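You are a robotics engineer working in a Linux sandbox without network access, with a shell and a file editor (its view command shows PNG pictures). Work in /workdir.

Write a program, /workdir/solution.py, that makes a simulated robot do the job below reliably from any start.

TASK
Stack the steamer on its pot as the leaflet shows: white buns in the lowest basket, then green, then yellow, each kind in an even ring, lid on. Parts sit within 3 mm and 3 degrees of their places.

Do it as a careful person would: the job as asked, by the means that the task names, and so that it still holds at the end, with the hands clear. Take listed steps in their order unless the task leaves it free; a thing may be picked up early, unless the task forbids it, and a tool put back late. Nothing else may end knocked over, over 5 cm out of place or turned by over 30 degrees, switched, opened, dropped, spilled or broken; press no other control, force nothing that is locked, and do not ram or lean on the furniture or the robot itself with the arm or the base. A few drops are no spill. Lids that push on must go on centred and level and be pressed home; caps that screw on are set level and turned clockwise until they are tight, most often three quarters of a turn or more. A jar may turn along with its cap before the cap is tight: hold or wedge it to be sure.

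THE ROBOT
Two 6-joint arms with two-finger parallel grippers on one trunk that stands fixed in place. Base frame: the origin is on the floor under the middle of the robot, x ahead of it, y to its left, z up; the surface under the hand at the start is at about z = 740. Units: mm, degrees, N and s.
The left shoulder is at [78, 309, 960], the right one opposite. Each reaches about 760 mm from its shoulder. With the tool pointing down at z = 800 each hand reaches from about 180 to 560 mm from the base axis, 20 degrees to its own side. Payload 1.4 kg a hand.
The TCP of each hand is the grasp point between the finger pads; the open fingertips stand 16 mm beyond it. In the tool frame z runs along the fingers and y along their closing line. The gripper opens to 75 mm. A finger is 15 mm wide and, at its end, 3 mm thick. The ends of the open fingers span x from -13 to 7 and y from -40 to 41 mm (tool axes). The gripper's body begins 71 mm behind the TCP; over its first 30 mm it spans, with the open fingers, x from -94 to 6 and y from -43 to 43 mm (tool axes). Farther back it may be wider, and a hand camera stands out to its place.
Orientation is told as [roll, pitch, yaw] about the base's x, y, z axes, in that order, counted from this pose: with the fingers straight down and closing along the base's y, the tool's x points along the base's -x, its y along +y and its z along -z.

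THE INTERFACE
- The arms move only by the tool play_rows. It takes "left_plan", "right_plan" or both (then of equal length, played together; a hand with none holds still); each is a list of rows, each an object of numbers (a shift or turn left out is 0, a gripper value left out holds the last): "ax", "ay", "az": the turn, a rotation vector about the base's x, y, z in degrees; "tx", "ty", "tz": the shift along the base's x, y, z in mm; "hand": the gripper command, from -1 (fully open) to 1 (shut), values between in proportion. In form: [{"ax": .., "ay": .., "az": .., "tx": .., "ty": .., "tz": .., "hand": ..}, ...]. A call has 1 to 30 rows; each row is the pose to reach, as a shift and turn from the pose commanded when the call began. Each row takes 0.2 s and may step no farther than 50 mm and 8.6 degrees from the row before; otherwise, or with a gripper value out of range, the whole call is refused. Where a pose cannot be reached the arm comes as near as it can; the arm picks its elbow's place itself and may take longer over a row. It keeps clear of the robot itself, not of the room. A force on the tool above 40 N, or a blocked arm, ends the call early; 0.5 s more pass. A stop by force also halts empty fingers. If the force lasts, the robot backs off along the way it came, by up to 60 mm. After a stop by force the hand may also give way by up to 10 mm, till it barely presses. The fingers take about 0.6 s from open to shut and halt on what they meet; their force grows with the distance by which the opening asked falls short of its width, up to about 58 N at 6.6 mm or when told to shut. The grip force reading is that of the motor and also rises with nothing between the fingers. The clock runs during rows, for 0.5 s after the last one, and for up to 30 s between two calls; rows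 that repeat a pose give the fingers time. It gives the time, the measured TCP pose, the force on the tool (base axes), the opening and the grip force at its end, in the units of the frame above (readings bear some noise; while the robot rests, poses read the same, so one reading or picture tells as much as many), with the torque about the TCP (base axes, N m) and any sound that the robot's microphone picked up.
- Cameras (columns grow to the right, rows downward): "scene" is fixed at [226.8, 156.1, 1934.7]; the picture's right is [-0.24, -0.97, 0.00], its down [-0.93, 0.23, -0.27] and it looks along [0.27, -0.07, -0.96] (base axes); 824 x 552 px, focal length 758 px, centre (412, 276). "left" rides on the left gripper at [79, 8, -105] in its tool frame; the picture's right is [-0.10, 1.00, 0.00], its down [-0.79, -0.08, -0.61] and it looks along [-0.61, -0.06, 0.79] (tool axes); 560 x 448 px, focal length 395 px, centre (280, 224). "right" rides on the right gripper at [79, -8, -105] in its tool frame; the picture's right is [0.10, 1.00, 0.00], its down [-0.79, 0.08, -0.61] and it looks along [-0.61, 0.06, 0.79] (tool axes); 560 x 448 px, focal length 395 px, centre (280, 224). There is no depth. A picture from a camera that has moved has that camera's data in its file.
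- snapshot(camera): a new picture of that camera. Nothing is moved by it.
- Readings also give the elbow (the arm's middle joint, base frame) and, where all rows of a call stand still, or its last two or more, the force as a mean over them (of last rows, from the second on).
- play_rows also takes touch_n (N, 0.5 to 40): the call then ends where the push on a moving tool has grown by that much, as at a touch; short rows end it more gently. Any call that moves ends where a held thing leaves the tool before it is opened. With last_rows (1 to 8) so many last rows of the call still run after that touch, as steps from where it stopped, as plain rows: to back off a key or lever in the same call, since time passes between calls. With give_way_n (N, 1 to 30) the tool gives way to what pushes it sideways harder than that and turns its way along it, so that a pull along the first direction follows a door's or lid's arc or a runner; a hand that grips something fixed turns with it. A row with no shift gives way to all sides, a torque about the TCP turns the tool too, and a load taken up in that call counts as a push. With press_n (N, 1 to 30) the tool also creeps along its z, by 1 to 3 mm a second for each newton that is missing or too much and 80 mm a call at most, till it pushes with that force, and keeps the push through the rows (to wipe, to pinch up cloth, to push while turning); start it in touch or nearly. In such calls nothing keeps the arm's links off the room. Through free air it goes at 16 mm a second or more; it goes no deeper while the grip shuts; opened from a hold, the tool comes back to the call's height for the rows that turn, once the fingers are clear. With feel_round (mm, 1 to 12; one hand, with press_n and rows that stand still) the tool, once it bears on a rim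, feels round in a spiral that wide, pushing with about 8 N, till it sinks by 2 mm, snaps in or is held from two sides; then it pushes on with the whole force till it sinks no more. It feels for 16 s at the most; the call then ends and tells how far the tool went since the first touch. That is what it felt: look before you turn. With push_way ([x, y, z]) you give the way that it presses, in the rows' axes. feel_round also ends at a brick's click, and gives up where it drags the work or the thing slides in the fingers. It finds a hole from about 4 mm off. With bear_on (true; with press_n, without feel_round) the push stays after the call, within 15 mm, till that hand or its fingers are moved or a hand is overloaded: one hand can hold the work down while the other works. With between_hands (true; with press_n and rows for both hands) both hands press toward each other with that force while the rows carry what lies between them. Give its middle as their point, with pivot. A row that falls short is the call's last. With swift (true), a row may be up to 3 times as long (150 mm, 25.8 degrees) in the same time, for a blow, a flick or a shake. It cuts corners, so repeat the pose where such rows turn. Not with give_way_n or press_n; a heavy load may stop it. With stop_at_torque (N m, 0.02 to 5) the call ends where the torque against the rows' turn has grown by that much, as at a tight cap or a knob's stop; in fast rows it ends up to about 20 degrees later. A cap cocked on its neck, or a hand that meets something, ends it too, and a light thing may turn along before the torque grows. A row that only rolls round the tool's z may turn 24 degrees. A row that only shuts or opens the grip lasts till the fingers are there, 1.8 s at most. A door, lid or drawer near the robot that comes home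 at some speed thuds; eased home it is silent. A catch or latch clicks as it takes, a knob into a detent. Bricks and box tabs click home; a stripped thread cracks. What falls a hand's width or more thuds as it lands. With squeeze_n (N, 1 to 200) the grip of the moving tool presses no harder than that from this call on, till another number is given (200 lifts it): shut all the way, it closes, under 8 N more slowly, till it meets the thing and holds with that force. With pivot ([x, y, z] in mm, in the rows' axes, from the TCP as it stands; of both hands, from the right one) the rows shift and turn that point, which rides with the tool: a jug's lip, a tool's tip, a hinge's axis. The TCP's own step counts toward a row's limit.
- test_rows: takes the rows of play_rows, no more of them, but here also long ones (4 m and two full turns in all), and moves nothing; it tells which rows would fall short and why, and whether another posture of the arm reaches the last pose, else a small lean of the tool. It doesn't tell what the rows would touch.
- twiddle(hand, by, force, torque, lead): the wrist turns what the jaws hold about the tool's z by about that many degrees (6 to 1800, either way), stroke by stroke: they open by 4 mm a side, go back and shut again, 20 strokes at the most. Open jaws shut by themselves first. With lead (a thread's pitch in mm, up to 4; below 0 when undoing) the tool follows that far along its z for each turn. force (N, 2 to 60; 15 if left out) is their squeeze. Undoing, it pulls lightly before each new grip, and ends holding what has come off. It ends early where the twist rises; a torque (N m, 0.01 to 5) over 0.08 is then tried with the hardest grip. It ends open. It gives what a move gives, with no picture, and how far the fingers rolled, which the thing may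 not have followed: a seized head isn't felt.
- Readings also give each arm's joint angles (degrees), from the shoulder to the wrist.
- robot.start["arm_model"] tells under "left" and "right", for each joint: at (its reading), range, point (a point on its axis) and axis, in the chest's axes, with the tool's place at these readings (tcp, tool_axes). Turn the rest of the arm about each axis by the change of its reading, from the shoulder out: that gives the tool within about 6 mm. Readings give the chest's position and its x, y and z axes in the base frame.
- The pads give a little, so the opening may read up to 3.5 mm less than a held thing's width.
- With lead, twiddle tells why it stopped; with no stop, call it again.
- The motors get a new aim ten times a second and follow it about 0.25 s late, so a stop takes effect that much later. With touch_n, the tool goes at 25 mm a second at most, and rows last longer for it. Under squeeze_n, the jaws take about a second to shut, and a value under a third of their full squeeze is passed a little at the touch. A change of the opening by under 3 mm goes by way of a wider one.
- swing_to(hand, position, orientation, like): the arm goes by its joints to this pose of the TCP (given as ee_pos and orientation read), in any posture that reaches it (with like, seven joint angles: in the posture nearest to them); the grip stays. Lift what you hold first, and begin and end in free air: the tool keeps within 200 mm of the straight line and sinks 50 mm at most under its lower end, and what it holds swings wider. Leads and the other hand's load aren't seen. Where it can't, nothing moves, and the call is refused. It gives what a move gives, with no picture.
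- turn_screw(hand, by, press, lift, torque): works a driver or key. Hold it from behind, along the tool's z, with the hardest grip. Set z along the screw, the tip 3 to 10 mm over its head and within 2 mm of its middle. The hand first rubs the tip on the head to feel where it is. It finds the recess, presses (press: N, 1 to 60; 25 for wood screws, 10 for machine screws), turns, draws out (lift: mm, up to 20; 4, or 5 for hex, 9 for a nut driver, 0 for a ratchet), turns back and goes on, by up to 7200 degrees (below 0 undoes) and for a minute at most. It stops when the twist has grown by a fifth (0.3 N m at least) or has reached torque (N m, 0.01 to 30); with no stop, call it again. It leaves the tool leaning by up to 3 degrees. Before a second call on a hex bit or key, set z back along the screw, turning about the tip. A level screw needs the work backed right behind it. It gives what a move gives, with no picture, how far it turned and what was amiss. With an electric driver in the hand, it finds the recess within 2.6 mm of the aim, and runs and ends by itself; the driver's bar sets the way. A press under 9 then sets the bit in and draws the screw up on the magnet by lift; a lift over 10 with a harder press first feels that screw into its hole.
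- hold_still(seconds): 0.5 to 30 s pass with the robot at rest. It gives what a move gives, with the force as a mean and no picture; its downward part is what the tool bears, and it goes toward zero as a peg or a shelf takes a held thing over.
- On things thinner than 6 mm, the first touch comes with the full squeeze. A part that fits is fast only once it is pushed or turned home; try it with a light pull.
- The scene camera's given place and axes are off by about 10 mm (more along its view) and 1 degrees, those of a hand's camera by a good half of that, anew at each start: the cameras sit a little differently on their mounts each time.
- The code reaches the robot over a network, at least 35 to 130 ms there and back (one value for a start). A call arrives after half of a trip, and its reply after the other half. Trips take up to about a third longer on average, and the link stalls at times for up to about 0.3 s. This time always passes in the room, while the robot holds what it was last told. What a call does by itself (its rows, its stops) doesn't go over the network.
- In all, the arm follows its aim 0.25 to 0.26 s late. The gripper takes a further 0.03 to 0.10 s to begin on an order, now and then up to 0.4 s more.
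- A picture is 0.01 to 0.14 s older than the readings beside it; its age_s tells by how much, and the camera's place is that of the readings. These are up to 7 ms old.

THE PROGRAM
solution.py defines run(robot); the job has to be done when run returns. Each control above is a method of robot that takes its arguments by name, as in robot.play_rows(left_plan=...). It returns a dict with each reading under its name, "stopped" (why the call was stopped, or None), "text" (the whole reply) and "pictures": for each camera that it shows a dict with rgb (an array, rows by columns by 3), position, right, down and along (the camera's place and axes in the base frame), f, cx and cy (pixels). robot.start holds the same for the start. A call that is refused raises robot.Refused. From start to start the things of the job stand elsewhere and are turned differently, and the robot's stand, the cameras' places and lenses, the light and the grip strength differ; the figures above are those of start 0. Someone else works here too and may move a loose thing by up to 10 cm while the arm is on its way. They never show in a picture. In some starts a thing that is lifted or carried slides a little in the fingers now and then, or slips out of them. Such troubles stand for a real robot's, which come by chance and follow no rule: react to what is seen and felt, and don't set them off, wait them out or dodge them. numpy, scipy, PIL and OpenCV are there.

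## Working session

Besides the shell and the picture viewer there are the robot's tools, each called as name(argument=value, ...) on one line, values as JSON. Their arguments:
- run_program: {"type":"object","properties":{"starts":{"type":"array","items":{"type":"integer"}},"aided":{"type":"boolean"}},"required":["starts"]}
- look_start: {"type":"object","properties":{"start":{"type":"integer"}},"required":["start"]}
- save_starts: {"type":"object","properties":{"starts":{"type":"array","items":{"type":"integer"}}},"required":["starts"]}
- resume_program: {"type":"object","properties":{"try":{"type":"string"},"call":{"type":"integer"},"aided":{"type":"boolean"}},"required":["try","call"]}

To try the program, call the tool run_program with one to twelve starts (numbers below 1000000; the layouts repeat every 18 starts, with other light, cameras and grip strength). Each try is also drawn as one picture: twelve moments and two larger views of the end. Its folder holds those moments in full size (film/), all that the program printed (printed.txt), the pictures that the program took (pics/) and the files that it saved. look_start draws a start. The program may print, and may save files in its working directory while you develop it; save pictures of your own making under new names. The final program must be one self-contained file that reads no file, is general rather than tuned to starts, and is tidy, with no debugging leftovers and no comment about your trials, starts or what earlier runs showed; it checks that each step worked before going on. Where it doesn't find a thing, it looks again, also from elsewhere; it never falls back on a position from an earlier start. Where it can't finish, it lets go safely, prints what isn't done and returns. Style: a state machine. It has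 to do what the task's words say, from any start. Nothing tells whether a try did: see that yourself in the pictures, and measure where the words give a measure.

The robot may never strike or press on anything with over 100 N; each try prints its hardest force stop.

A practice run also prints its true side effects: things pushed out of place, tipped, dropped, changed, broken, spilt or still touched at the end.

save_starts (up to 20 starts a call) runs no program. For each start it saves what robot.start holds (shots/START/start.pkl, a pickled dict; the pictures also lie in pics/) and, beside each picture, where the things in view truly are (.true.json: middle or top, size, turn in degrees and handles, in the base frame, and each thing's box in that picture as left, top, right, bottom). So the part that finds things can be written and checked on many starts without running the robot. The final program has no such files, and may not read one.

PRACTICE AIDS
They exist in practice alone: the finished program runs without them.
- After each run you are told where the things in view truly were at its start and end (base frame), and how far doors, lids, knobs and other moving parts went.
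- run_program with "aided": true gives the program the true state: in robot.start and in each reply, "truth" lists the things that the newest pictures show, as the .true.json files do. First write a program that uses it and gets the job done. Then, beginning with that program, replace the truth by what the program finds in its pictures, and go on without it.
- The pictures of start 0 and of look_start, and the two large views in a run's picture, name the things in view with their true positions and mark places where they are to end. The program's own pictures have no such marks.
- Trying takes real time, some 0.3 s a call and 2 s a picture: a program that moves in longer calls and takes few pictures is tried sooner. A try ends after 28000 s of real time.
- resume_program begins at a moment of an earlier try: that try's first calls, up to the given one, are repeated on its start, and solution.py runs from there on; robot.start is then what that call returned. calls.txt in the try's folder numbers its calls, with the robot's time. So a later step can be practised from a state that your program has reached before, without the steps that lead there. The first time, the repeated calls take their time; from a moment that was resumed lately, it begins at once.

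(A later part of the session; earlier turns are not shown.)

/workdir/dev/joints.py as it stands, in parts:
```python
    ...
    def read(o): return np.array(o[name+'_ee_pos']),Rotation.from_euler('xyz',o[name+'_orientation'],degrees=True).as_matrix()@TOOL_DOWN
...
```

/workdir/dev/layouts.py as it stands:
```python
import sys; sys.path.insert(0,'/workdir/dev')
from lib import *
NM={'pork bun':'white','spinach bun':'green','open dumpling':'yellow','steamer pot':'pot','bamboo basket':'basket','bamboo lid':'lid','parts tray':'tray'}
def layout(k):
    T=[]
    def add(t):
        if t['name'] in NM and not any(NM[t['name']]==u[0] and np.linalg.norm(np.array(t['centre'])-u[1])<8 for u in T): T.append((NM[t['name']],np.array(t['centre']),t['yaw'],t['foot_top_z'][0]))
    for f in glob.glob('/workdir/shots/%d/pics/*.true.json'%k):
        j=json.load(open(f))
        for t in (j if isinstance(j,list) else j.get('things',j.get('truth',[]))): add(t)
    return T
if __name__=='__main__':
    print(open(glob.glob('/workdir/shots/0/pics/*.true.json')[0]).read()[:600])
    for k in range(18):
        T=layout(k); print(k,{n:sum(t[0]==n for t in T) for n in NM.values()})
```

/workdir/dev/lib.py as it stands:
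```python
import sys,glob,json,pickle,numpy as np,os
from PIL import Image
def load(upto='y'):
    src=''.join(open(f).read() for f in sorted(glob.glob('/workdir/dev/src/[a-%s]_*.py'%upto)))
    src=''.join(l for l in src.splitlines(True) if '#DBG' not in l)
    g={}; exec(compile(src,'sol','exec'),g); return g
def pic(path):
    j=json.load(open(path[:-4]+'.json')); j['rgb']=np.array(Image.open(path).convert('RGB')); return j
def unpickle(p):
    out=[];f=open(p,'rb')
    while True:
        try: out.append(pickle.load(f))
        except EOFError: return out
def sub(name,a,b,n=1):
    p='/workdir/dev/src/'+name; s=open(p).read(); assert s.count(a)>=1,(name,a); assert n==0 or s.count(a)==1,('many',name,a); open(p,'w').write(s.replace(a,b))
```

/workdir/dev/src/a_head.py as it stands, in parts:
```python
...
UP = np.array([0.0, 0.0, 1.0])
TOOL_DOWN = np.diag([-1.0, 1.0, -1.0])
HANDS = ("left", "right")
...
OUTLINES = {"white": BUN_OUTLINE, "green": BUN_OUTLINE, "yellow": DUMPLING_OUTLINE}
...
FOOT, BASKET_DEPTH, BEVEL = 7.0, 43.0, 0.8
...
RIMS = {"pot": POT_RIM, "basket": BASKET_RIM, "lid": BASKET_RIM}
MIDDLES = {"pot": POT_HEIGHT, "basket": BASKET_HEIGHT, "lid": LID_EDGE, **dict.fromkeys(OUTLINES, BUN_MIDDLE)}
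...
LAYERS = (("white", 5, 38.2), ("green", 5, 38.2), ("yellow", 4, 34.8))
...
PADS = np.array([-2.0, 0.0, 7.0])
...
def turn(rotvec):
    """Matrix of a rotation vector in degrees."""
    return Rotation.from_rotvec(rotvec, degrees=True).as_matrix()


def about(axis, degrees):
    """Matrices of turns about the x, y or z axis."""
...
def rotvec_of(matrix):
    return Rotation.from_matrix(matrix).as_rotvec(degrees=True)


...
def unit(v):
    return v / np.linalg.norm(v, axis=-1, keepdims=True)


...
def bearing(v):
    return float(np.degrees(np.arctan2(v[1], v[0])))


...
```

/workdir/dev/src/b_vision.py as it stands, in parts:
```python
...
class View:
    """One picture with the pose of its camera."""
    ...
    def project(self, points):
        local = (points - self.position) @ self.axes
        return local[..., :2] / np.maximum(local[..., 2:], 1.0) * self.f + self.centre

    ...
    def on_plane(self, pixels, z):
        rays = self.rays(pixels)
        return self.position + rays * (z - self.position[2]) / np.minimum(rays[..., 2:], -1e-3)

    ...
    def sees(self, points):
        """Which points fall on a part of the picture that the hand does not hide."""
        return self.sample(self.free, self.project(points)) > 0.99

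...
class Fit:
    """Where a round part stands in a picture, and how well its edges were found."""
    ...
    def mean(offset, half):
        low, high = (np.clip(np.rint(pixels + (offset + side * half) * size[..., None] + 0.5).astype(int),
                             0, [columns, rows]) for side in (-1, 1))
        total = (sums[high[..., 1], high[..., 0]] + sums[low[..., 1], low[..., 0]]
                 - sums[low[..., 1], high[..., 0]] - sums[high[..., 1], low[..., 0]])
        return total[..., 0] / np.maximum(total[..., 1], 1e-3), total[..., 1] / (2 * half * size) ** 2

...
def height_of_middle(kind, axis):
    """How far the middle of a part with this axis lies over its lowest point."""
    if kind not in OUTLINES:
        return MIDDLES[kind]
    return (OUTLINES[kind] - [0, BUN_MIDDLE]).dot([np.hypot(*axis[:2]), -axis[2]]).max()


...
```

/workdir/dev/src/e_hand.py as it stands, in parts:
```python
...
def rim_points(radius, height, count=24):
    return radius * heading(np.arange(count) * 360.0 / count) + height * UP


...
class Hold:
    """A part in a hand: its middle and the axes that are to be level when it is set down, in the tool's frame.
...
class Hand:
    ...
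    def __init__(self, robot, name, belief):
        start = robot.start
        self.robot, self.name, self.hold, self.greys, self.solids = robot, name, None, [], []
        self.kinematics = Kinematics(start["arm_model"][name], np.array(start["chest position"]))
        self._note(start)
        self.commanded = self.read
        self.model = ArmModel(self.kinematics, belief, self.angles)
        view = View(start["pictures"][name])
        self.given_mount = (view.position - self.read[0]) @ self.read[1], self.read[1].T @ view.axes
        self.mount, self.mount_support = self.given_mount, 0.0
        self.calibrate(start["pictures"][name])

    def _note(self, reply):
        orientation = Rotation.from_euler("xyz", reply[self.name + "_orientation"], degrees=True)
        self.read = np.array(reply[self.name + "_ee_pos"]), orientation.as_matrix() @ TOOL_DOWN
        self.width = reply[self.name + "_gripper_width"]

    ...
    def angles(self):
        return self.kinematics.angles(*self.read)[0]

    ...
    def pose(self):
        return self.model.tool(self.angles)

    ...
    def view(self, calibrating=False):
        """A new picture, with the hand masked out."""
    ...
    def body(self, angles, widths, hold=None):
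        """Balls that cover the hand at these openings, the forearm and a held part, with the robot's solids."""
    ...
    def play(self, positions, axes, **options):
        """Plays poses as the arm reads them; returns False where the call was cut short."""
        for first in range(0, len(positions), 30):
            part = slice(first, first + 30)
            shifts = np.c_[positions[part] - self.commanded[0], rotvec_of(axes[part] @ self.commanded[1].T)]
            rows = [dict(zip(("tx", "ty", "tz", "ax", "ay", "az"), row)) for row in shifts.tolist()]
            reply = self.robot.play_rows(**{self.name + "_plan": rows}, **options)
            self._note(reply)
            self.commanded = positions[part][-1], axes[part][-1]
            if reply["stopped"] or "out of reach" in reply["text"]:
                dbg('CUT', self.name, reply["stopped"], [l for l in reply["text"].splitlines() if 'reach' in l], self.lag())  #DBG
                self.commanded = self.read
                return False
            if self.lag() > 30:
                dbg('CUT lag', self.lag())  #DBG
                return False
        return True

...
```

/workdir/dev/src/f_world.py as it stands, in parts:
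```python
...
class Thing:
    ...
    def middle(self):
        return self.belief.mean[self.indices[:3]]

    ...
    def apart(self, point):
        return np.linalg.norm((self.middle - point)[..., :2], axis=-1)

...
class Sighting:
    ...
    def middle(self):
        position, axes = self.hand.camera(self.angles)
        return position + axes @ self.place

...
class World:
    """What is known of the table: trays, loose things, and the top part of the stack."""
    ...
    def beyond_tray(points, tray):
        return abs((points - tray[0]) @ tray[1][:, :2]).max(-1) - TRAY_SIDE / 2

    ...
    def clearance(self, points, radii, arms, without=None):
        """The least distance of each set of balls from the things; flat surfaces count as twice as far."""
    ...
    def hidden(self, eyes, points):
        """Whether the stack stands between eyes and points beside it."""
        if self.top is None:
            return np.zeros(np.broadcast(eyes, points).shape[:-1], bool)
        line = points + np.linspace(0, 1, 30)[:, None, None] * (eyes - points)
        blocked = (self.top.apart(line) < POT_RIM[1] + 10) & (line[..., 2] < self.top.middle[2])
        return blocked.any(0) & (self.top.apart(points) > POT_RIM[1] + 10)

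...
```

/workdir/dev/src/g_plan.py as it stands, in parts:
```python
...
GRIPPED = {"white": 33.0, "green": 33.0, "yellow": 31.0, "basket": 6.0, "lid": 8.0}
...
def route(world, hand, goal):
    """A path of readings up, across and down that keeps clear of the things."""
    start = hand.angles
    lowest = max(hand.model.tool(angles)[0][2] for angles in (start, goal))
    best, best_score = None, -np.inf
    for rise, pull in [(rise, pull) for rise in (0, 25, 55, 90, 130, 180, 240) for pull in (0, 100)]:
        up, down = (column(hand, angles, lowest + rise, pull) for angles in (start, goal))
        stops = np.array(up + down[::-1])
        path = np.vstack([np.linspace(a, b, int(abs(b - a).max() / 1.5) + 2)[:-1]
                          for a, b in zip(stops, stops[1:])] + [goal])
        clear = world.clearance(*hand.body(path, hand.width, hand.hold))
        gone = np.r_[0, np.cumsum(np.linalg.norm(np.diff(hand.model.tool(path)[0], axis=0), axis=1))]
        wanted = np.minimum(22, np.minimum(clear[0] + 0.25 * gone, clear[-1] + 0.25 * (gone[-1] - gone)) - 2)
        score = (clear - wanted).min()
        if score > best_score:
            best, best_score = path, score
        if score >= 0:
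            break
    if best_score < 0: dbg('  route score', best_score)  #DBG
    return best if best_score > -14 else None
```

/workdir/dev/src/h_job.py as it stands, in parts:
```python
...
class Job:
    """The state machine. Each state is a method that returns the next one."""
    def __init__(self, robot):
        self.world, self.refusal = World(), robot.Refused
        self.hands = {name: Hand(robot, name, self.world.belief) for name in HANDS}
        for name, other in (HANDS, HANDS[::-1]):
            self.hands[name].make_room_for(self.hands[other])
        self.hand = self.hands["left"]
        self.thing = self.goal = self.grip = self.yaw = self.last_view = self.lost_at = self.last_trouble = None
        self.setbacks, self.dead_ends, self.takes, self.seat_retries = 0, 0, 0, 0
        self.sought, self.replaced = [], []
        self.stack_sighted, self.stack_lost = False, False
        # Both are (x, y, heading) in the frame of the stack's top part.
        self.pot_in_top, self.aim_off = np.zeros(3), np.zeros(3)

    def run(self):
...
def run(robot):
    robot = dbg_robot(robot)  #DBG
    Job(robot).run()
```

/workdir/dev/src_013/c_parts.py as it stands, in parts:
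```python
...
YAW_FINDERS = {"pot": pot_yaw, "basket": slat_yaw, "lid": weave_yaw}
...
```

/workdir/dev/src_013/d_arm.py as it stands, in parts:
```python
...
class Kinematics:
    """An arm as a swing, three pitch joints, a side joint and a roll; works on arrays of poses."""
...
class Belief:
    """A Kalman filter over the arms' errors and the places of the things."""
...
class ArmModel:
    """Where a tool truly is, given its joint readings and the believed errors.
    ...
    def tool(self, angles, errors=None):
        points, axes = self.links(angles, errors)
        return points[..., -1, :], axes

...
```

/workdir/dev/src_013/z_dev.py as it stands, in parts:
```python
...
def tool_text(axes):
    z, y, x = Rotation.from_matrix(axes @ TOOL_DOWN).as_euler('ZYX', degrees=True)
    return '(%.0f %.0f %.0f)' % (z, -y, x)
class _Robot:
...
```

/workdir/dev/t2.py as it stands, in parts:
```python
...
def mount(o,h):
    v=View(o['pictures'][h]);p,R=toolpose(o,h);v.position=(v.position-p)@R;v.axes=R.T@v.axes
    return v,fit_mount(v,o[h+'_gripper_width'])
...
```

```bash
cd /workdir && cat > dev/dry.py <<'E'
"""python3 dev/dry.py layout [seed] [v] : whole job with a fake robot and oracle sight"""
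import sys; sys.path.insert(0,'/workdir/dev')
from lib import *
from layouts import layout
import time, traceback
def make(verbose):
    src=''.join(open(f).read() for f in sorted(glob.glob('/workdir/dev/src/[a-y]_*.py')))
    g={}; exec(compile(src,'sol','exec'),g); return g
def dry(k,seed=0,verbose=False,events=None,arm_sd=1.0):
    G=make(verbose); globals().update({a:b for a,b in G.items() if a[0]!='_'})
    rng=np.random.default_rng(seed*100+k); LOG=[]; N=[0,0.0]
    def dbg(*a):
        s='[%d %.0f] '%(N[0],N[1])+' '.join(str(x) for x in a); LOG.append(s)
        if verbose: print(s)
    def tool_text(axes):
        z,y,x=Rotation.from_matrix(axes@TOOL_DOWN).as_euler('ZYX',degrees=True); return '(%.0f %.0f %.0f)'%(z,-y,x)
    no=lambda *a,**k:None
    G.update(dbg=dbg,tool_text=tool_text,dbg_view=no,dbg_seen=lambda j,v,s:dbg(' look',j.hand.name,j.hand.pose[0].round(),''.join(t.kind[0] for t in s)),dbg_pose=no,dbg_world=no,dbg_hook=no,dbg_after=no,dbg_robot=lambda r:r)
    class T:
        def __init__(s,kind,m,yaw): s.kind,s.middle,s.R=kind,np.array(m,float),about(2,yaw); s.held=None
        yaw=property(lambda s:bearing(s.R[:,0])); axis=property(lambda s:s.R[:,2]); tipped=property(lambda s:s.R[2,2]<0.9)
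    L=layout(k); things=[T(n,np.r_[c[:2],z+MIDDLES[n]],y+90) for n,c,y,z in L if n!='tray']
    B=np.array([t.middle for t in things if t.kind=='basket']); first=B.min(0)
    if not any(t.kind=='lid' for t in things): things.append(T('lid',np.r_[first[:2]+166,744+24],rng.uniform(-5,5)))
    trayB=np.r_[first[:2]+64,746]; on=np.array([t.middle for t in things if t.kind in OUTLINES and t.middle[2]>755])
    trayA=trayB+[5,-524,0]
    trays=[(trayA,np.eye(3)),(trayB,np.eye(3))]
    def floor(p): return 744. if min(World.beyond_tray(p,t) for t in trays)<0 else 740.
    for t in things:
        if t.kind in OUTLINES: t.middle[2]=floor(t.middle)+13
    for kind,n,_ in LAYERS:
        while sum(t.kind==kind for t in things)<n:
            p=trayA+np.r_[rng.uniform(-230,230,2),0]
            if p[0]>200 and abs(World.beyond_tray(p,trays[0]))>28 and all(np.hypot(*(t.middle-p)[:2])>(58 if t.kind in OUTLINES else 140) for t in things): things.append(T(kind,np.r_[p[:2],floor(p)+13],0))
    pot=[t for t in things if t.kind=='pot'][0]
    start=pickle.load(open('/workdir/shots/%d/start.pkl'%k,'rb'))
    class Refused(Exception): pass
    class Arm: pass
    arms={}; worst=[99,None]
    for n in HANDS:
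        a=arms[n]=Arm(); a.kin=Kinematics(start['arm_model'][n],np.array(start['chest position']))
        a.read=(np.array(start[n+'_ee_pos']),Rotation.from_euler('xyz',start[n+'_orientation'],degrees=True).as_matrix()@TOOL_DOWN); a.width=75.
        b=Belief(); a.model=ArmModel(a.kin,b,a.kin.angles(*a.read)[0]); b.mean=b.mean+arm_sd*0.6*np.linalg.cholesky(b.cov+1e-9*np.eye(24))@rng.normal(size=24)
        v=View(start['pictures'][n]); a.given=((v.position-a.read[0])@a.read[1],a.read[1].T@v.axes); a.held=None
    def true(n): a=arms[n]; return a.model.tool(a.kin.angles(*a.read)[0])
    def under(t):
        z=floor(t.middle)
        for o in things:
            if o is not t and not o.held and o.kind in('pot','basket') and np.hypot(*(o.middle-t.middle)[:2])<60 and o.middle[2]<t.middle[2]+(40 if t.kind in OUTLINES else 0):
                z=max(z,o.middle[2]-(BASKET_DEPTH if t.kind in OUTLINES else FOOT))
        return z
    def drop(t):
        if t.axis[2]>0.8 or t.kind not in OUTLINES: t.R=about(2,t.yaw)
        t.held=None; t.middle[2]=under(t)+height_of_middle(t.kind,t.axis)
    job=[None]; grey=np.full((448,560,3),150,np.uint8)
    class Robot:
        def __init__(s): s.start=start; s.Refused=Refused
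        def reply(s):
            o=dict(stopped=None,text='')
            for n,a in arms.items():
                o[n+'_ee_pos']=a.read[0]; o[n+'_orientation']=Rotation.from_matrix(a.read[1]@TOOL_DOWN).as_euler('xyz',degrees=True); o[n+'_gripper_width']=a.width
            return o
        def snapshot(s,camera):
            N[0]+=1; N[1]+=1; a=arms[camera]; ax=a.read[1]@a.given[1]
            return dict(pictures={camera:dict(start['pictures'][camera],rgb=grey,position=a.read[0]+a.read[1]@a.given[0],right=ax[:,0],down=ax[:,1],along=ax[:,2])})
        def play_rows(s,left_plan=None,right_plan=None,**o):
            N[0]+=1; n='left' if left_plan else 'right'; a=arms[n]; rows=left_plan or right_plan; N[1]+=0.7+0.2*len(rows)
            p0,R0=a.read; last=(p0,R0); text=''
            assert 1<=len(rows)<=30
            P=[]
            for r in rows:
                p=p0+[r.get(c,0) for c in('tx','ty','tz')]; R=turn([r.get(c,0) for c in('ax','ay','az')])@R0
                if np.linalg.norm(p-last[0])>50 or np.linalg.norm(rotvec_of(R@last[1].T))>8.6: raise Refused('step too long %s %s'%(p-last[0],rotvec_of(R@last[1].T)))
                last=(p,R); ang=a.kin.angles(p,R)[0]; P.append(ang)
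                if (ang<a.kin.limits[:,0]-2.2).any() or (ang>a.kin.limits[:,1]+2.2).any(): text='out of reach'; dbg('REACH',ang.round())
            a.read=last; p,R=true(n)
            if job[0]:
                W=World(); W.trays=trays; W.things=[t for t in things if not t.held]
                h=job[0].hands[n]; m=h.model; h.model=a.model
                c=W.clearance(*h.body(np.array(P),a.width)).min() if a.width>38 or not (a.held and a.held.kind in OUTLINES) else 9; h.model=m
                if c<worst[0]: worst[:]=c,N[0]
                if c<-2.5: dbg('TOUCH',c.round(1))
            if a.held:
                a.held.middle,a.held.R=p+R@a.held.held[0],R@a.held.held[1]
                if events: events(locals()|dict(things=things,drop=drop,N=N,job=job[0]))
            if 'hand' in rows[-1]:
                w=37.5*(1-rows[-1]['hand'])
                if a.held and w>GRIPPED[a.held.kind]+1: drop(a.held); a.held=None
                if w<1:
                    for t in things:
                        l=(t.middle-p)@R
                        ok={'basket':abs(np.hypot(*(t.middle-p)[:2])-67)<12 and -25<p[2]-t.middle[2]<10,'lid':np.linalg.norm(t.middle+21.5*UP-p-R@PADS)<8,'pot':False}.get(t.kind,np.linalg.norm(l-[0,0,8])<13)
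                        if ok:
                            if t.kind in OUTLINES: l[1]=6*(t.axis@R)[1]
                            a.held=t; t.held=(l,R.T@t.R); w=GRIPPED[t.kind]-1; break
                a.width=w
            o=s.reply(); o['text']=text; return o
    robot=Robot()
    # oracle sight
    def cam():
        h=job[0].hand; p,R=true(h.name); return p+R@h.mount[0],R@h.mount[1]
    def seen_as(view,t):
        p,R=cam(); M=view.axes@R.T; return view.position+M@(t.middle-p),M@t.R
    def covered(t): return any(o is not t and o.kind in('basket','lid') and not o.held and np.hypot(*(o.middle-t.middle)[:2])<60 and o.middle[2]>t.middle[2]+10 and (t.kind not in OUTLINES or o.middle[2]-BASKET_DEPTH>t.middle[2] or o.kind=='lid') for o in things)
    def fit_of(view,t,sd):
        m,R=seen_as(view,t); f=Fit(m+rng.normal(size=3)*sd,R[:,2]); f.R=R; f.t=t; f.support=f.seen=f.closeness=1.
        f.information=np.diag([1/sd**2]*3+[3e4]*3); return f
    def find_buns(view,kind,z,wanted,expected,lost=False,slack=0.2,least_seen=0.55):
        out=[]
        for t in things:
            if t.kind==kind and not t.held and not covered(t):
                f=fit_of(view,t,0.25)
                if t.tipped and not lost and not any(e.tipped and e.apart(f.origin)<10 for e in expected): continue
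                if not t.tipped: f.axis=UP
                if (f.origin-view.position)@view.axes[:,2]>20 and view.sees(f.origin+rim_points(16,0)).mean()>least_seen and wanted(f.origin) and abs(f.origin[2]-z-13)<35 and not job[0].world.hidden(view.position,f.origin[None]).any(): out.append(f)
        return out
    def rim(view,kind,middle,axis,least_seen):
        for t in things:
            if t.kind==kind and not t.held and not covered(t):
                f=fit_of(view,t,0.15); P=f.origin+rim_points(67,0)
                if np.linalg.norm(np.cross(f.origin-middle,unit(middle-view.position)))<14 and np.linalg.norm(f.origin-middle)<40 and (view.sees(P)&((P-view.position)@view.axes[:,2]>5)).mean()>least_seen: return f
    def rim_spots(view,radii,z,around,span):
        for t in things:
            if t.kind in RIMS and not t.held and not covered(t):
                m=seen_as(view,t)[0]; p=view.on_plane(view.project(m),z)
                if np.linalg.norm((p-around)[:2])<span and abs(m[2]-z)<40: yield p
    def yaw(view,f): return bearing(f.R[:,0])+rng.normal()*0.2
    def held(view,kind,middle,axis):
        t=arms[job[0].hand.name].held; f=Fit(t.held[0]+rng.normal(size=3)*0.15,t.held[1][:,2]); f.support=f.seen=1.; f.information=np.eye(6)*20; f.R=t.held[1]; f.t=t; return f
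    def measure_round(s,view):
        t=arms[job[0].hand.name].held; s.middle=t.held[0].copy(); R=t.held[1]; s.axes=R if R[:,0]@s.axes[:,0]>0 else R@about(2,180.); return True
    def surfaces(w,views): w.trays=list(trays); w.table=(np.min([World.beyond_tray(w.CELLS,t) for t in trays],0)>0)*(w.CELLS[...,0]<800)*(abs(w.CELLS[...,1])<650)*1.
    def axis(views,kind,middle):
        t=min(things,key=lambda t:np.linalg.norm(t.middle-middle)); return t.axis if t.tipped else UP
    G.update(find_buns=find_buns,rim_spots=rim_spots,weave_yaw=lambda v,f:0. if f.t.kind=='lid' else None,find_held_bun=held,bun_axis=axis)
    YAW_FINDERS.update(pot=yaw,basket=yaw,lid=yaw); World._rim=staticmethod(rim); World.map_surfaces=surfaces; Hold._measure_round=measure_round
    t0=time.time(); said=[]; G['print']=said.append
    j=Job(robot); job[0]=j
    for h in j.hands.values(): h.mount_support=1
    try: j.run()
    except Exception: said.append(traceback.format_exc())
    stack=sorted((t for t in things if np.hypot(*(t.middle-pot.middle)[:2])<60),key=lambda t:t.middle[2])
    print('layout',k,said,'calls',N[0],'t %.0f'%N[1],'cpu %.0f'%(time.time()-t0),'takes',j.takes,'setbacks',j.setbacks,'worst',np.round(worst[0],1),worst[1],''.join(t.kind[0] for t in stack),flush=True)
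    if not verbose:
        for s in LOG:
            if any(w in s for w in('TROUBLE','TOUCH','REACH','route score','SHORT','STATE search')): print('    ',s[:400])
    return j,things,LOG
if __name__=='__main__':
    ks=range(18) if sys.argv[1]=='all' else [int(x) for x in sys.argv[1].split(',')]
    for k in ks: dry(k,int(sys.argv[2]) if len(sys.argv)>2 else 0,'v' in sys.argv)
E
timeout 550 python3 dev/dry.py 2 0 v > /tmp/d.txt 2>&1; grep -v "slide" /tmp/d.txt | cut -c1-200 | head -70; tail -5 /tmp/d.txt | cut -c1-1500
```

```text
[0 0] STATE survey
[4 8]  look left [ 255.  380. 1008.] pbbg
[6 11]  look left [ 399.  437. 1000.] bl
[8 15]  look left [ 329.  181. 1012.] pggggwwwwwyyy
[10 18]  look left [ 398.  146. 1002.] gyww
[12 21]  look left [ 236.  175. 1010.] pygyygggwgy
[15 29]  look right [ 251. -170.  997.] ywwygwgyg
[17 32]  look right [ 413. -149.  976.] ggyww
[19 35]  look right [ 340. -179.  991.] ywggwwgywy
[21 39]  look right [ 402. -437.  978.] 
[23 43]  look right [ 257. -374.  998.] w
[23 43] STATE choose
[23 43] STATE search
[26 46]  look right [ 236. -358.  979.] 
[29 51]  look right [ 188. -408.  940.] wy
[32 55]  look right [ 238. -490.  979.] 
[35 59]  look right [ 373. -303.  979.] gywwyw
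[38 65]  look right [ 156. -562.  978.] 
[41 71]  look right [ 342. -184.  979.] ygygyw
[44 75]  look right [ 458. -313.  975.] yww
[47 79]  look right [ 459. -425.  976.] w
[50 83]  look right [ 386. -573.  976.] 
[53 88]  look right [ 212. -638.  976.] 
[56 95]  look right [274. -60. 978.] wygyggg
[59 100]  look right [ 503. -142.  976.] pywygg
[62 105]  look right [313.  46. 976.] bywwggg
[65 111]  look right [185. 143. 973.] bpgwg
[68 119]  look right [ 595. -468.  970.] 
[71 123]  look right [ 634. -319.  970.] 
[74 129]  look right [ 567. -613.  937.] 
[77 135]  look right [ 603. -155.  973.] 
[80 140]  look right [ 615. -381.  934.] 
[83 144]  look right [ 561. -497.  971.] 
[86 149]  look right [ 602. -227.  934.] 
[89 154]  look right [610. -72. 938.] ygw
[93 165]  look left [501. 154. 960.] pww
[96 169]  look left [449. 229. 965.] plb
[99 173]  look left [302. 312. 961.] b
[102 177]  look left [340. 384. 965.] bblb
[102 177] STATE choose
[102 177] STATE measure_pot
[104 180]  look left [413. 215. 935.] lbbp
[106 183]  look left [408. 201. 932.] blpb
[106 183] STATE choose
[106 183] CHOSEN left basket [333.8 429.6 797.9] tool (6 20 0) goal [467.4 232.4 862. ] -1.272239631515165
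[106 183] STATE take
[109 189]  look left [321. 495. 837.] bbbl
[115 195] STATE sight_stack
[115 195]   set-down yaw -1.3102914689260696 clear 23.8 tool (3 20 -0)
[115 195]   peep [-45. -78.   0.] 0.5416666666666666
[117 199]  look left [413. 221. 881.] p
[117 199] STATE carry
[117 199]   set-down yaw -1.311139167633627 clear 23.8 tool (3 20 -0)
[119 202]  look left [458. 299. 881.] b
[119 202] STATE seat
[125 208] STATE release
[128 211] STATE check_seat
[131 217]  look left [452. 253. 949.] bb
[131 217] CHECK basket True [-0.2  0.1  0.1] from pot [-0.2  0.1] -0.4 [0. 0. 1.]
[131 217] STATE choose
[131 217] CHOSEN left white [593.2  41.1 753. ] tool (90 -10 -7) goal [437.2 255.6 832.1] None
[131 217] STATE take
[134 222]  look left [592.  43. 803.] ww
[139 227] STATE carry
[139 227]   set-down yaw 189.0 clear 4.6 tool (-81 -10 -7)
[142 236]   hold white [ 0.  -0.7 10.4] fit [ 0.5 -0.8 10.2] 1.0 1.0
[142 236]  look left [439. 254. 895.] bwgg
[142 236] STATE set_down
[145 239] STATE release
[148 242] STATE check_buns
[483 768]  look left [ 443.  243. 1060.] l
[483 768] CHECK lid True [0.1 0.  0.1] from pot [0.1 0. ] 0.1 [0. 0. 1.]
[483 768] STATE choose
[483 768] STATE finish
layout 2 ['The steamer is stacked and filled.'] calls 484 t 771 cpu 36 takes 20 setbacks 2 worst -11.6 464 pwwwwwbgggggbyyyybl
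```

```bash
cd /workdir && grep -E "TROUBLE|TOUCH|CHOSEN|moved|STATE (search|exam|insp)" /tmp/d.txt | cut -c1-160; (timeout 560 python3 dev/dry.py 0,1,3,4,5,6,7,8 > /tmp/d1.txt 2>&1 &  timeout 560 python3 dev/dry.py 9,10,11,12,13,14,15,16,17 > /tmp/d2.txt 2>&1; wait); cat /tmp/d1.txt /tmp/d2.txt | cut -c1-260
```

```text
[23 43] STATE search
[106 183] CHOSEN left basket [333.8 429.6 797.9] tool (6 20 0) goal [467.4 232.4 862. ] -1.272239631515165
[131 217] CHOSEN left white [593.2  41.1 753. ] tool (90 -10 -7) goal [437.2 255.6 832.1] None
[151 246] CHOSEN left white [406.7  84.5 757.1] tool (-60 5 0) goal [436.1 210.4 831.8] None
[170 273] CHOSEN left white [708.3  21.3 753.2] tool (-36 53 7) goal [480.1 268.4 831.8] None
[189 303] CHOSEN left white [ 442.5 -288.1  753. ] tool (-72 50 7) goal [479.  195.8 831.8] None
[208 334] CHOSEN left white [251.9 -31.4 753. ] tool (-90 35 7) goal [505.9 231.7 831.8] None
[227 363] CHOSEN left basket [328.5 595.3 797.9] tool (30 20 0) goal [467.8 232.2 908.8] -0.8088261037405575
[252 399] CHOSEN left green [511.5 -41.9 756.7] tool (-150 -5 7) goal [437.1 255.1 878.8] None
[272 433] CHOSEN left green [466.5  68.4 757. ] tool (-30 10 0) goal [436.6 210.  878.9] None
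[291 461] CHOSEN left green [400.3  19.2 756.8] tool (-42 40 0) goal [480.  268.3 878.8] None
[310 491] CHOSEN left green [304.1  83.6 757.1] tool (-96 40 0) goal [479.  195.7 878.8] None
[330 522] CHOSEN left green [308.6 169.6 753.2] tool (-108 30 0) goal [505.9 231.8 878.8] None
[349 552] CHOSEN left basket [499.1 434.1 797.9] tool (24 20 0) goal [467.9 232.2 955.8] -0.7040344014119323
[374 587] CHOSEN left yellow [374.3 -39.2 757.2] tool (-48 15 0) goal [433.1 232.4 926. ] None
[393 619] CHOSEN left yellow [603.5 -39.6 752.9] tool (-36 45 -0) goal [468.2 266.9 925.8] None
[412 650] CHOSEN left yellow [ 205.3 -136.7  753.1] tool (-150 53 0) goal [467.2 197.4 925.9] None
[413 651] TROUBLE no clear way for the arm 
[414 652] CHOSEN left yellow [ 205.3 -136.7  753.1] tool (-150 53 0) goal [467.2 197.4 925.9] None
[415 653] TROUBLE no clear way for the arm 
[416 654] CHOSEN left yellow [319.   26.8 757.1] tool (-114 45 0) goal [467.2 197.4 925.9] None
[436 687] CHOSEN left yellow [ 205.4 -136.7  753.1] tool (18 -10 0) goal [502.5 231.8 925.9] None
[457 729] CHOSEN left lid [494.  598.1 767.9] tool (89 -0 -20) goal [467.7 232.5 972.9] -0.5675924464521286
[463 742] TOUCH -10.8
[464 743] TOUCH -11.6
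[465 744] TOUCH -11.6
[479 763] TOUCH -11.6
layout 0 ['The steamer is stacked and filled.'] calls 511 t 843 cpu 41 takes 24 setbacks 0 worst -12.5 491 pwwwwwbgggggbyyyybl
     [111 175]   route score -2.9030584725522885
     [118 187]   route score -2.8975065459774214
     [304 498]   route score -5.03624537806515
     [311 510]   route score -5.036737334796413
     [490 813] TOUCH -12.1
     [491 814] TOUCH -12.5
     [492 815] TOUCH -12.5
     [506 834] TOUCH -12.0
layout 1 ['The steamer is stacked and filled.'] calls 420 t 659 cpu 29 takes 19 setbacks 0 worst -10.5 400 pwwwwwbgggggbyyyybl
     [111 174]   route score -5.299683206514299
     [119 188]   route score -5.299502432167124
     [131 208]   route score -4.976675489796698
     [138 219]   route score -1.2147505394613383
     [256 400]   route score -8.114473876350132
     [264 415]   route score -8.097519919901927
     [399 630] TOUCH -10.1
     [400 631] TOUCH -10.5
     [401 632] TOUCH -10.5
     [415 651] TOUCH -10.1
layout 3 ['Not done: the yellow buns, the lid. Last trouble: no clear way for the arm.'] calls 593 t 978 cpu 131 takes 43 setbacks 26 worst -0.5 457 pwwwwwbgggggbyyyb
     [414 667]   route score -5.829673572239187
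     [417 677]   route score -10.214347000725496
     [426 698]   route score -5.031973763419188
     [455 749]   route score -18.911045887705107
     [455 749] TROUBLE no clear way for the arm 
     [456 750]   route score -12.529265677208251
     [458 756]   route score -21.45351905264743
     [458 756] TROUBLE no clear way for the arm 
     [460 758]   route score -21.217879088534204
     [460 758] TROUBLE no clear way for the arm 
     [460 758]   SHORT 0.47500000000000003
     [463 761]   route score -21.183838317124156
     [463 761] TROUBLE no clear way for the arm 
     [465 763]   route score -21.431058556868894
     [465 763] TROUBLE no clear way for the arm 
     [465 763]   SHORT 0.47500000000000003
     [467 765]   route score -21.135327328269796
     [467 765] TROUBLE no clear way for the arm 
     [467 765]   SHORT 0.0
     [468 766]   route score -21.56206185182518
     [468 766] TROUBLE no clear way for the arm 
     [468 766]   SHORT 0.0
     [468 766] TROUBLE the next part is not found or cannot be gripped 
     [468 766]   SHORT 0.0
     [468 766] STATE search
     [499 820]   route score -19.273221636371595
     [499 820] TROUBLE no clear way for the arm 
     [501 822]   route score -19.280213002566597
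     [501 822] TROUBLE no clear way for the arm 
     [505 832]   route score -21.21919927310787
     [505 832] TROUBLE no clear way for the arm 
     [507 834]   route score -21.37090066187084
     [507 834] TROUBLE no clear way for the arm 
     [507 834]   SHORT 0.47500000000000003
     [509 836]   route score -21.1707551660759
     [509 836] TROUBLE no clear way for the arm 
     [509 836]   SHORT 0.0
     [510 837]   route score -21.421209638645955
     [510 837] TROUBLE no clear way for the arm 
     [510 837]   SHORT 0.0
     [510 837] TROUBLE the next part is not found or cannot be gripped 
     [510 837]   SHORT 0.0
     [510 837] STATE search
     [541 891]   route score -19.263134481073806
     [541 891] TROUBLE no clear way for the arm 
     [543 893]   route score -19.245670191004606
     [543 893] TROUBLE no clear way for the arm 
     [547 903]   route score -21.236495300090727
     [547 903] TROUBLE no clear way for the arm 
     [549 905]   route score -21.420725969313462
     [549 905] TROUBLE no clear way for the arm 
     [549 905]   SHORT 0.47500000000000003
     [551 907]   route score -21.187903257119107
     [551 907] TROUBLE no clear way for the arm 
     [551 907]   SHORT 0.0
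     [552 908]   route score -21.512508047265168
     [552 908] TROUBLE no clear way for the arm 
     [552 908]   SHORT 0.0
     [552 908] TROUBLE the next part is not found or cannot be gripped 
     [552 908]   SHORT 0.0
     [552 908] STATE search
     [583 962]   route score -19.255333060554474
     [583 962] TROUBLE no clear way for the arm 
     [585 964]   route score -19.239828477349743
     [585 964] TROUBLE no clear way for the arm 
     [589 974]   route score -21.161338487413996
     [589 974] TROUBLE no clear way for the arm 
     [591 976]   route score -21.408611955816703
     [591 976] TROUBLE no clear way for the arm 
     [591 976]   SHORT 0.47500000000000003
layout 4 ['Not done: the green buns, the basket for the yellow buns, the yellow buns, the lid. Last trouble: a bun was not where it had been seen.'] calls 373 t 650 cpu 37 takes 8 setbacks 26 worst 4.2 156 pwwwwwbb
     [73 118]   route score -1.756888229583847
     [80 129]   route score -1.903960482580608
     [149 242]   route score -0.21039700817537366
     [158 262]   route score -0.31793005228277593
     [196 322] TROUBLE a bun was not where it had been seen 
     [197 323] STATE search
     [203 335] TROUBLE a bun was not where it had been seen 
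     [204 336] STATE search
     [210 348] TROUBLE a bun was not where it had been seen 
     [211 349] STATE search
     [217 361] TROUBLE a bun was not where it had been seen 
     [218 362] STATE search
     [224 374] TROUBLE a bun was not where it had been seen 
     [225 375] STATE search
     [231 387] TROUBLE a bun was not where it had been seen 
     [232 388] STATE search
     [238 400] TROUBLE a bun was not where it had been seen 
     [239 401] STATE search
     [245 413] TROUBLE a bun was not where it had been seen 
     [246 414] STATE search
     [252 426] TROUBLE a bun was not where it had been seen 
     [253 427] STATE search
     [259 439] TROUBLE a bun was not where it had been seen 
     [260 440] STATE search
     [266 452] TROUBLE a bun was not where it had been seen 
     [267 453] STATE search
     [273 465] TROUBLE a bun was not where it had been seen 
     [274 466] STATE search
     [280 478] TROUBLE a bun was not where it had been seen 
     [281 479] STATE search
     [287 491] TROUBLE a bun was not where it had been seen 
     [288 492] STATE search
     [294 504] TROUBLE a bun was not where it had been seen 
     [295 505] STATE search
     [301 517] TROUBLE a bun was not where it had been seen 
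     [302 518] STATE search
     [308 530] TROUBLE a bun was not where it had been seen 
     [309 531] STATE search
     [315 543] TROUBLE a bun was not where it had been seen 
     [316 544] STATE search
     [322 556] TROUBLE a bun was not where it had been seen 
     [323 557] STATE search
     [329 569] TROUBLE a bun was not where it had been seen 
     [330 570] STATE search
     [336 582] TROUBLE a bun was not where it had been seen 
     [337 583] STATE search
     [343 595] TROUBLE a bun was not where it had been seen 
     [344 596] STATE search
     [350 608] TROUBLE a bun was not where it had been seen 
     [351 609] STATE search
     [357 621] TROUBLE a bun was not where it had been seen 
     [358 622] STATE search
     [364 634] TROUBLE a bun was not where it had been seen 
     [365 635] STATE search
     [371 647] TROUBLE a bun was not where it had been seen 
layout 5 ['The steamer is stacked and filled.'] calls 606 t 1039 cpu 46 takes 28 setbacks 0 worst -14.7 586 pwwwwwbgggggbyyyybl
     [174 305]   route score -8.342257369538856
     [181 317]   route score -5.205674848883479
     [211 370]   route score -1.151941137240442
     [256 439]   route score -0.6875696267852867
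     [264 456]   route score -0.6610171030221856
     [333 571]   route score -8.25276698169364
     [340 583]   route score -7.227135510984283
     [485 828]   route score -0.8292753474342511
     [585 1006] TOUCH -14.6
     [586 1007] TOUCH -14.7
     [587 1008] TOUCH -14.7
     [601 1027] TOUCH -14.5
layout 6 ['Not done: the green buns, the basket for the yellow buns, the yellow buns, the lid. Last trouble: a bun was not where it had been seen.'] calls 990 t 2295 cpu 96 takes 66 setbacks 12 worst -4.6 73 pwwwwwbgggb
     [73 128] TOUCH -4.6
     [74 129] TOUCH -4.6
     [111 189] TROUBLE the part was not where it had been seen 
     [204 334] TROUBLE a bun was not where it had been seen 
     [212 348] TROUBLE a bun was not where it had been seen 
     [246 411] TROUBLE a bun was not where it had been seen 
     [254 424] TROUBLE a bun was not where it had been seen 
     [262 441] TROUBLE the part was not where it had been seen 
     [271 462] TROUBLE a bun was not where it had been seen 
     [279 475] TROUBLE a bun was not where it had been seen 
     [289 492]   route score -2.7065517744782746
     [297 505]   route score -2.538218232043878
     [306 529] TROUBLE a bun was not where it had been seen 
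     [314 545] TOUCH -3.9
     [315 546] TOUCH -3.9
     [335 583] TROUBLE a bun was not where it had been seen 
     [343 597] TROUBLE a bun was not where it had been seen 
     [385 683] TROUBLE a bun was not where it had been seen 
layout 7 ['The steamer is stacked and filled.'] calls 506 t 834 cpu 33 takes 24 setbacks 0 worst -16.1 485 pwwwwwbgggggbyyyybl
layout 9 ['The steamer is stacked and filled.'] calls 508 t 830 cpu 220 takes 29 setbacks 8 worst -10.8 488 pwwwwwbgggggbyyyybl
     [37 64]   route score -3.3036094003191394
     [121 194]   route score -5.685661751676857
     [123 203] TOUCH -7.9
     [125 205] TOUCH -7.8
     [129 209]   route score -5.669450910338991
     [158 259]   route score -17.76408658192495
     [158 259] TROUBLE no clear way for the arm 
     [159 260]   route score -13.781981535862187
     [161 265]   route score -17.379467977806584
     [161 265] TROUBLE no clear way for the arm 
     [163 267]   route score -17.27279246082532
     [163 267] TROUBLE no clear way for the arm 
     [163 267]   SHORT 0.47500000000000003
     [165 269]   route score -19.614634108209287
     [165 269] TROUBLE no clear way for the arm 
     [165 269]   SHORT 0.0
     [166 270]   route score -4.370646861782621
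     [174 286]   route score -9.881133731450806
     [258 428]   route score -9.88578488113783
     [265 440]   route score -9.844766137593442
     [402 658]   route score -15.745288272135511
     [402 658] TROUBLE no clear way for the arm 
     [404 660]   route score -15.752053308785733
     [404 660] TROUBLE no clear way for the arm 
     [406 662]   route score -21.120211037232792
     [406 662] TROUBLE no clear way for the arm 
     [406 662]   SHORT 0.42500000000000004
     [408 664]   route score -19.35802826280838
     [408 664] TROUBLE no clear way for the arm 
     [408 664]   SHORT 0.0
     [487 801] TOUCH -10.6
     [488 802] TOUCH -10.8
     [489 802] TOUCH -10.8
     [503 822] TOUCH -10.5
layout 10 ['The steamer is stacked and filled.'] calls 420 t 669 cpu 30 takes 19 setbacks 0 worst -12.6 400 pwwwwwbgggggbyyyybl
     [97 158]   route score -0.3944829514361814
     [105 172]   route score -0.4857244347010585
     [399 640] TOUCH -11.9
     [400 641] TOUCH -12.6
     [401 642] TOUCH -12.6
     [415 661] TOUCH -12.0
layout 11 ['The steamer is stacked and filled.'] calls 461 t 755 cpu 79 takes 22 setbacks 2 worst -11.3 456 pwwwwwbgggggbyyyybl
     [256 399]   route score -3.259411887450274
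     [260 411]   route score -3.305824482503681
     [262 416] TROUBLE the part was not where it had been seen 
     [264 418]   route score -2.1598069165629
     [267 426]   route score -2.11260306219301
     [269 430] TROUBLE the part was not where it had been seen 
     [341 547]   route score -9.20915834270059
     [349 567]   route score -3.9222498471791596
     [440 725] TOUCH -11.1
     [441 726] TOUCH -11.3
     [442 727] TOUCH -11.3
     [456 746] TOUCH -11.3
layout 12 ['The steamer is stacked and filled.'] calls 542 t 923 cpu 45 takes 25 setbacks 0 worst -16.1 522 pwwwwwbgggggbyyyybl
     [137 227]   route score -8.528934621367569
     [145 240]   route score -6.725340633827781
     [175 292]   route score -0.7369959052927477
     [182 305]   route score -0.7302377398927256
     [282 469]   route score -4.0393496419694905
     [289 481]   route score -4.08537081434859
     [300 502]   route score -8.758400302580128
     [308 516]   route score -7.689602044002527
     [419 704]   route score -5.2782080346964335
     [427 718]   route score -5.113998333412354
     [496 843]   route score -5.282132873430214
     [504 857]   route score -5.7797010467675705
     [521 889] TOUCH -15.9
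     [522 890] TOUCH -16.1
     [523 890] TOUCH -16.1
     [537 910] TOUCH -15.7
     [539 911]   route score -0.4184170253001962
layout 13 ['The steamer is stacked and filled.'] calls 488 t 780 cpu 28 takes 18 setbacks 0 worst -11.5 468 pwwwwwbgggggbyyyybl
     [23 44] STATE search
     [467 751] TOUCH -11.2
     [468 752] TOUCH -11.5
     [469 753] TOUCH -11.5
     [483 772] TOUCH -11.2
layout 14 ['The steamer is stacked and filled.'] calls 451 t 729 cpu 50 takes 20 setbacks 0 worst -10.4 431 pwwwwwbgggggbyyyybl
     [109 182]   route score -9.029156865607554
     [117 197]   route score -9.038509173921017
     [147 246]   route score -5.119298274581059
     [154 258]   route score -5.143851842892397
     [184 312]   route score -5.119025742855216
     [191 324]   route score -5.146855311885211
     [285 469]   route score -2.5437552089261573
     [310 510] TOUCH -4.7
     [311 511] TOUCH -4.7
     [332 545]   route score -0.8364287818494986
     [375 609]   route score -5.669718571900887
     [430 700] TOUCH -9.7
     [431 701] TOUCH -10.4
     [432 702] TOUCH -10.4
     [446 721] TOUCH -9.8
layout 15 ['Not done: the yellow buns, the lid. Last trouble: no clear way for the arm.'] calls 549 t 913 cpu 54 takes 20 setbacks 26 worst -0.5 224 pwwwwwbgggggbyyyb
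     [23 44] STATE search
     [226 386]   route score -7.054414000433127
     [235 402]   route score -10.417908363949152
     [238 413]   route score -9.002443556092146
     [246 432]   route score -4.424833843282585
     [360 619]   route score -6.048910482508759
     [367 631]   route score -6.0584050255707815
     [517 878] TROUBLE the next part is not found or cannot be gripped 
     [518 879] STATE search
     [522 883]   route score -15.063692686201982
     [522 883] TROUBLE no clear way for the arm 
     [524 885]   route score -15.288260951849203
     [524 885] TROUBLE no clear way for the arm 
     [524 885]   SHORT 0.8500000000000001
     [526 887]   route score -14.829809036042352
     [526 887] TROUBLE no clear way for the arm 
     [526 887]   SHORT 0.0
     [527 888]   route score -14.829809036042352
     [527 888] TROUBLE no clear way for the arm 
     [527 888]   SHORT 0.0
     [528 888]   route score -14.829809036042352
     [528 888] TROUBLE no clear way for the arm 
     [528 888]   SHORT 0.0
     [529 889]   route score -14.829809036042352
     [529 889] TROUBLE no clear way for the arm 
     [529 889]   SHORT 0.0
     [530 890]   route score -14.829809036042352
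     [530 890] TROUBLE no clear way for the arm 
     [530 890]   SHORT 0.0
     [531 891]   route score -14.829809036042352
     [531 891] TROUBLE no clear way for the arm 
     [531 891]   SHORT 0.0
     [532 892]   route score -14.829809036042352
     [532 892] TROUBLE no clear way for the arm 
     [532 892]   SHORT 0.0
     [533 893]   route score -14.829809036042352
     [533 893] TROUBLE no clear way for the arm 
     [533 893]   SHORT 0.0
     [534 894]   route score -14.829809036042352
     [534 894] TROUBLE no clear way for the arm 
     [534 894]   SHORT 0.0
     [535 895]   route score -14.829809036042352
     [535 895] TROUBLE no clear way for the arm 
     [535 895]   SHORT 0.0
     [536 896]   route score -14.829809036042352
     [536 896] TROUBLE no clear way for the arm 
     [536 896]   SHORT 0.0
     [537 897]   route score -14.829809036042352
     [537 897] TROUBLE no clear way for the arm 
     [537 897]   SHORT 0.0
     [538 897]   route score -14.829809036042352
     [538 897] TROUBLE no clear way for the arm 
     [538 897]   SHORT 0.0
     [539 898]   route score -14.829809036042352
     [539 898] TROUBLE no clear way for the arm 
     [539 898]   SHORT 0.0
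     [540 899]   route score -14.829809036042352
     [540 899] TROUBLE no clear way for the arm 
     [540 899]   SHORT 0.0
     [541 900]   route score -14.829809036042352
     [541 900] TROUBLE no clear way for the arm 
     [541 900]   SHORT 0.0
     [542 901]   route score -14.829809036042352
     [542 901] TROUBLE no clear way for the arm 
     [542 901]   SHORT 0.0
     [543 902]   route score -14.829809036042352
     [543 902] TROUBLE no clear way for the arm 
     [543 902]   SHORT 0.0
     [544 903]   route score -14.829809036042352
     [544 903] TROUBLE no clear way for the arm 
     [544 903]   SHORT 0.0
     [545 904]   route score -14.829809036042352
     [545 904] TROUBLE no clear way for the arm 
     [545 904]   SHORT 0.0
     [546 905]   route score -14.829809036042352
     [546 905] TROUBLE no clear way for the arm 
     [546 905]   SHORT 0.0
     [547 906]   route score -14.829809036042352
     [547 906] TROUBLE no clear way for the arm 
     [547 906]   SHORT 0.0
     [548 906]   route score -14.829809036042352
     [548 906] TROUBLE no clear way for the arm 
     [548 906]   SHORT 0.0
layout 16 ['The steamer is stacked and filled.'] calls 605 t 1040 cpu 49 takes 29 setbacks 1 worst -14.6 584 pwwwwwbgggggbyyyybl
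```

```bash
cd /workdir && python3 - <<'E'
import re
s=open('dev/dry.py').read()
s=s.replace("""        for s in LOG:
            if any(w in s for w in('TROUBLE','TOUCH','REACH','route score','SHORT','STATE search')): print('    ',s[:400])""","""        out={}
        for s in LOG:
            if any(w in s for w in('TROUBLE','TOUCH','REACH','route score','SHORT','STATE search','STATE examine')):
                c,rest=s.split('] ',1); key=re.sub(r'[-\\d.]+','',rest).strip()[:200]; num=re.findall(r'-?\\d+\\.\\d',rest)
                out.setdefault(key,[]).append(c[1:].split()[0]+(':'+num[0] if num else ''))
        for a,b in out.items(): print('    ',a,len(b),' '.join(b[:12]))""").replace("import time, traceback","import time, traceback, re")
s=s.replace("W.things=[t for t in things if not t.held]","W.things=[t for t in things if not t.held and not (t.kind=='lid' and np.linalg.norm(t.middle-p)<90)]")
open('dev/dry.py','w').write(s)
E
python3 dev/dry.py 4 0 v > /tmp/d4.txt 2>&1 & python3 dev/dry.py 6 0 v > /tmp/d6.txt 2>&1; wait; grep -v slide /tmp/d4.txt | awk -F'[][ ]' '$2>=190 && $2<=204' | cut -c1-170; echo; grep -v slide /tmp/d6.txt | awk -F'[][ ]' '$2<=120' | cut -c1-170 | head -90
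```

```text
[191 312] STATE check_seat
[194 318]  look left [ 419.   50. 1000.] bb
[194 318] CHECK basket True [0.1 0.1 0.2] from pot [0.1 0.1] 0.1 [0. 0. 1.]
[194 318] STATE choose
[194 318] STATE examine
[196 322] TROUBLE a bun was not where it had been seen 
[196 322] STATE recover
[197 323] STATE choose
[197 323] STATE search
[201 330]  look left [ 416.   61. 1019.] bbg
[201 330] STATE choose
[201 330] STATE examine
[203 335] TROUBLE a bun was not where it had been seen 
[203 335] STATE recover
[204 336] STATE choose
[204 336] STATE search

[0 0] STATE survey
[4 8]  look left [254. 380. 994.] bbww
[6 11]  look left [401. 438. 978.] bbbl
[8 15]  look left [333. 181. 992.] pwgggyyyy
[10 18]  look left [397. 147. 978.] pyygygg
[12 22]  look left [231. 176. 994.] yygywwwgy
[15 29]    moved yellow [370.9  54.5 756.2] [400.   93.8 757.2]
[15 29]    moved yellow [508.8  42.1 756.3] [529.6  97.8 762.2]
[15 29]    moved yellow [530.4 -23.6 756.3] [557.7  35.  758.2]
[15 29]    moved green [582.2  53.3 756.5] [598.8 118.  756.3]
[15 29]  look right [ 235. -165. 1009.] gwygyywggw
[17 33]    moved green [ 528.4 -178.6  756.8] [ 578.1 -125.5  755.4]
[17 33]    moved yellow [619.2 -78.9 752.8] [659.3 -18.3 751.7]
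[17 33]  look right [ 400. -138.  985.] ygyygwgy
[19 36]  look right [ 332. -170. 1004.] yyggwwgygyg
[21 40]  look right [ 398. -424.  987.] 
[23 43]  look right [ 254. -364. 1009.] gwgg
[23 43] STATE choose
[23 43] STATE measure_pot
[26 49]    surprise yellow [536.1  82.5 756.9] [-32.9 -49.6   0.1] 1246 [-0.  0.  1.]
[26 49]    moved yellow [565.5  20.9 757. ] [528.  -30.6 757. ]
[26 49]  look left [442. 206. 930.] pbyyy
[28 52]  look left [433. 174. 925.] pblg
[28 52] STATE choose
[28 52] CHOSEN left basket [405.  427.  797.9] tool (18 20 0) goal [504.7 200.2 862. ] -4.610241347749937
[28 52] STATE take
[31 58]  look left [378. 488. 837.] bbbl
[37 64] STATE sight_stack
[37 64]   set-down yaw -4.671541672839787 clear 23.4 tool (20 20 -0)
[37 64]   peep [-16. -89.   0.] 0.5416666666666666
[39 69]  look left [461. 172. 881.] pb
[39 69] STATE carry
[39 69]   set-down yaw -4.641818937967126 clear 23.4 tool (20 20 -0)
[41 72]  look left [476. 261. 881.] lb
[41 72] STATE seat
[47 78] STATE release
[50 81] STATE check_seat
[53 86]  look left [487. 216. 945.] blbw
[53 86] CHECK basket True [-0.1 -0.2 -0.1] from pot [-0.1 -0.2] -0.2 [0. 0. 1.]
[53 86] STATE choose
[53 86] CHOSEN left white [ 310.2 -147.5  754.6] tool (-156 5 0) goal [476.  225.  831.9] None
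[53 86] STATE take
[57 98]    surprise white [ 310.2 -147.5  754.6] [-44.6  28.9  -1.4] 694 [0. 0. 1.]
[57 98]    surprise white [ 310.2 -147.5  754.6] [-50.9 -31.1  -1.6] 480 [0. 0. 1.]
[57 98]    moved white [ 310.2 -147.5  754.6] [ 265.5 -118.6  753.3]
[57 98]    moved white [311.8 -86.7 754.2] [ 259.3 -178.6  753. ]
[57 98]  look left [ 310. -146.  802.] ww
[57 98] STATE choose
[57 98] STATE examine
[60 102]  look left [ 285. -154.  835.] wwg
[62 108]  look left [ 232. -175.  838.] wwggg
[62 108] STATE choose
[62 108] STATE examine
[65 115]  look left [ 289. -100.  837.] ww
[67 120]    surprise yellow [395.5  85.4 757. ] [-31.3 -38.3   0.1] 1035 [-0.    -0.002  1.   ]
[67 120]  look left [ 237. -134.  836.] gwwgyywgy
[67 120] STATE choose
[67 120] CHOSEN left white [ 259.2 -177.5  752.9] tool (-66 10 0) goal [476.  225.  831.9] None
[67 120] STATE take
[70 126]  look left [ 258. -176.  800.] gw
[73 128] TOUCH -4.6
[74 129] TOUCH -4.6
[75 131] STATE carry
[75 131]   set-down yaw 24.0 clear 4.7 tool (-42 10 0)
[77 137]   hold white [-0.5  0.   7.5] fit [-0.6 -0.   7.4] 1.0 1.0
[77 137]  look left [475. 226. 892.] bg
[77 137] STATE set_down
[80 140] STATE release
[83 143] STATE check_buns
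[86 148]  look left [480. 190. 946.] byygw
[86 148] CHECK white [[-0.1, 0.0, 0.0]]
[86 148] STATE choose
[86 148] CHOSEN left white [ 264.7 -118.   752.9] tool (-60 15 -0) goal [472.3 180.2 831.8] None
[86 148] STATE take
[89 155]  look left [ 263. -115.  800.] wgg
[94 160] STATE carry
[94 160]   set-down yaw 90.0 clear 2.7 tool (30 15 0)
[96 165]   hold white [-0.8  0.   7.6] fit [-0.8 -0.   7.4] 1.0 1.0
[96 165]  look left [470. 179. 892.] blbg
[96 165] STATE set_down
[99 168] STATE release
[102 172] STATE check_buns
[105 177]  look left [486. 218. 947.] bbww
[105 177] CHECK white [[0.1, 0.1, -0.2], [0.2, -0.1, 0.0]]
[105 177] STATE choose
[105 177] CHOSEN left white [405.2  21.5 756.9] tool (-36 40 0) goal [519.7 235.2 832. ] None
[105 177] STATE take
[108 184]  look left [399.  26. 802.] yywggy
[108 184] STATE inspect
[111 189]  look left [378.  45. 909.] yygywggyg
```

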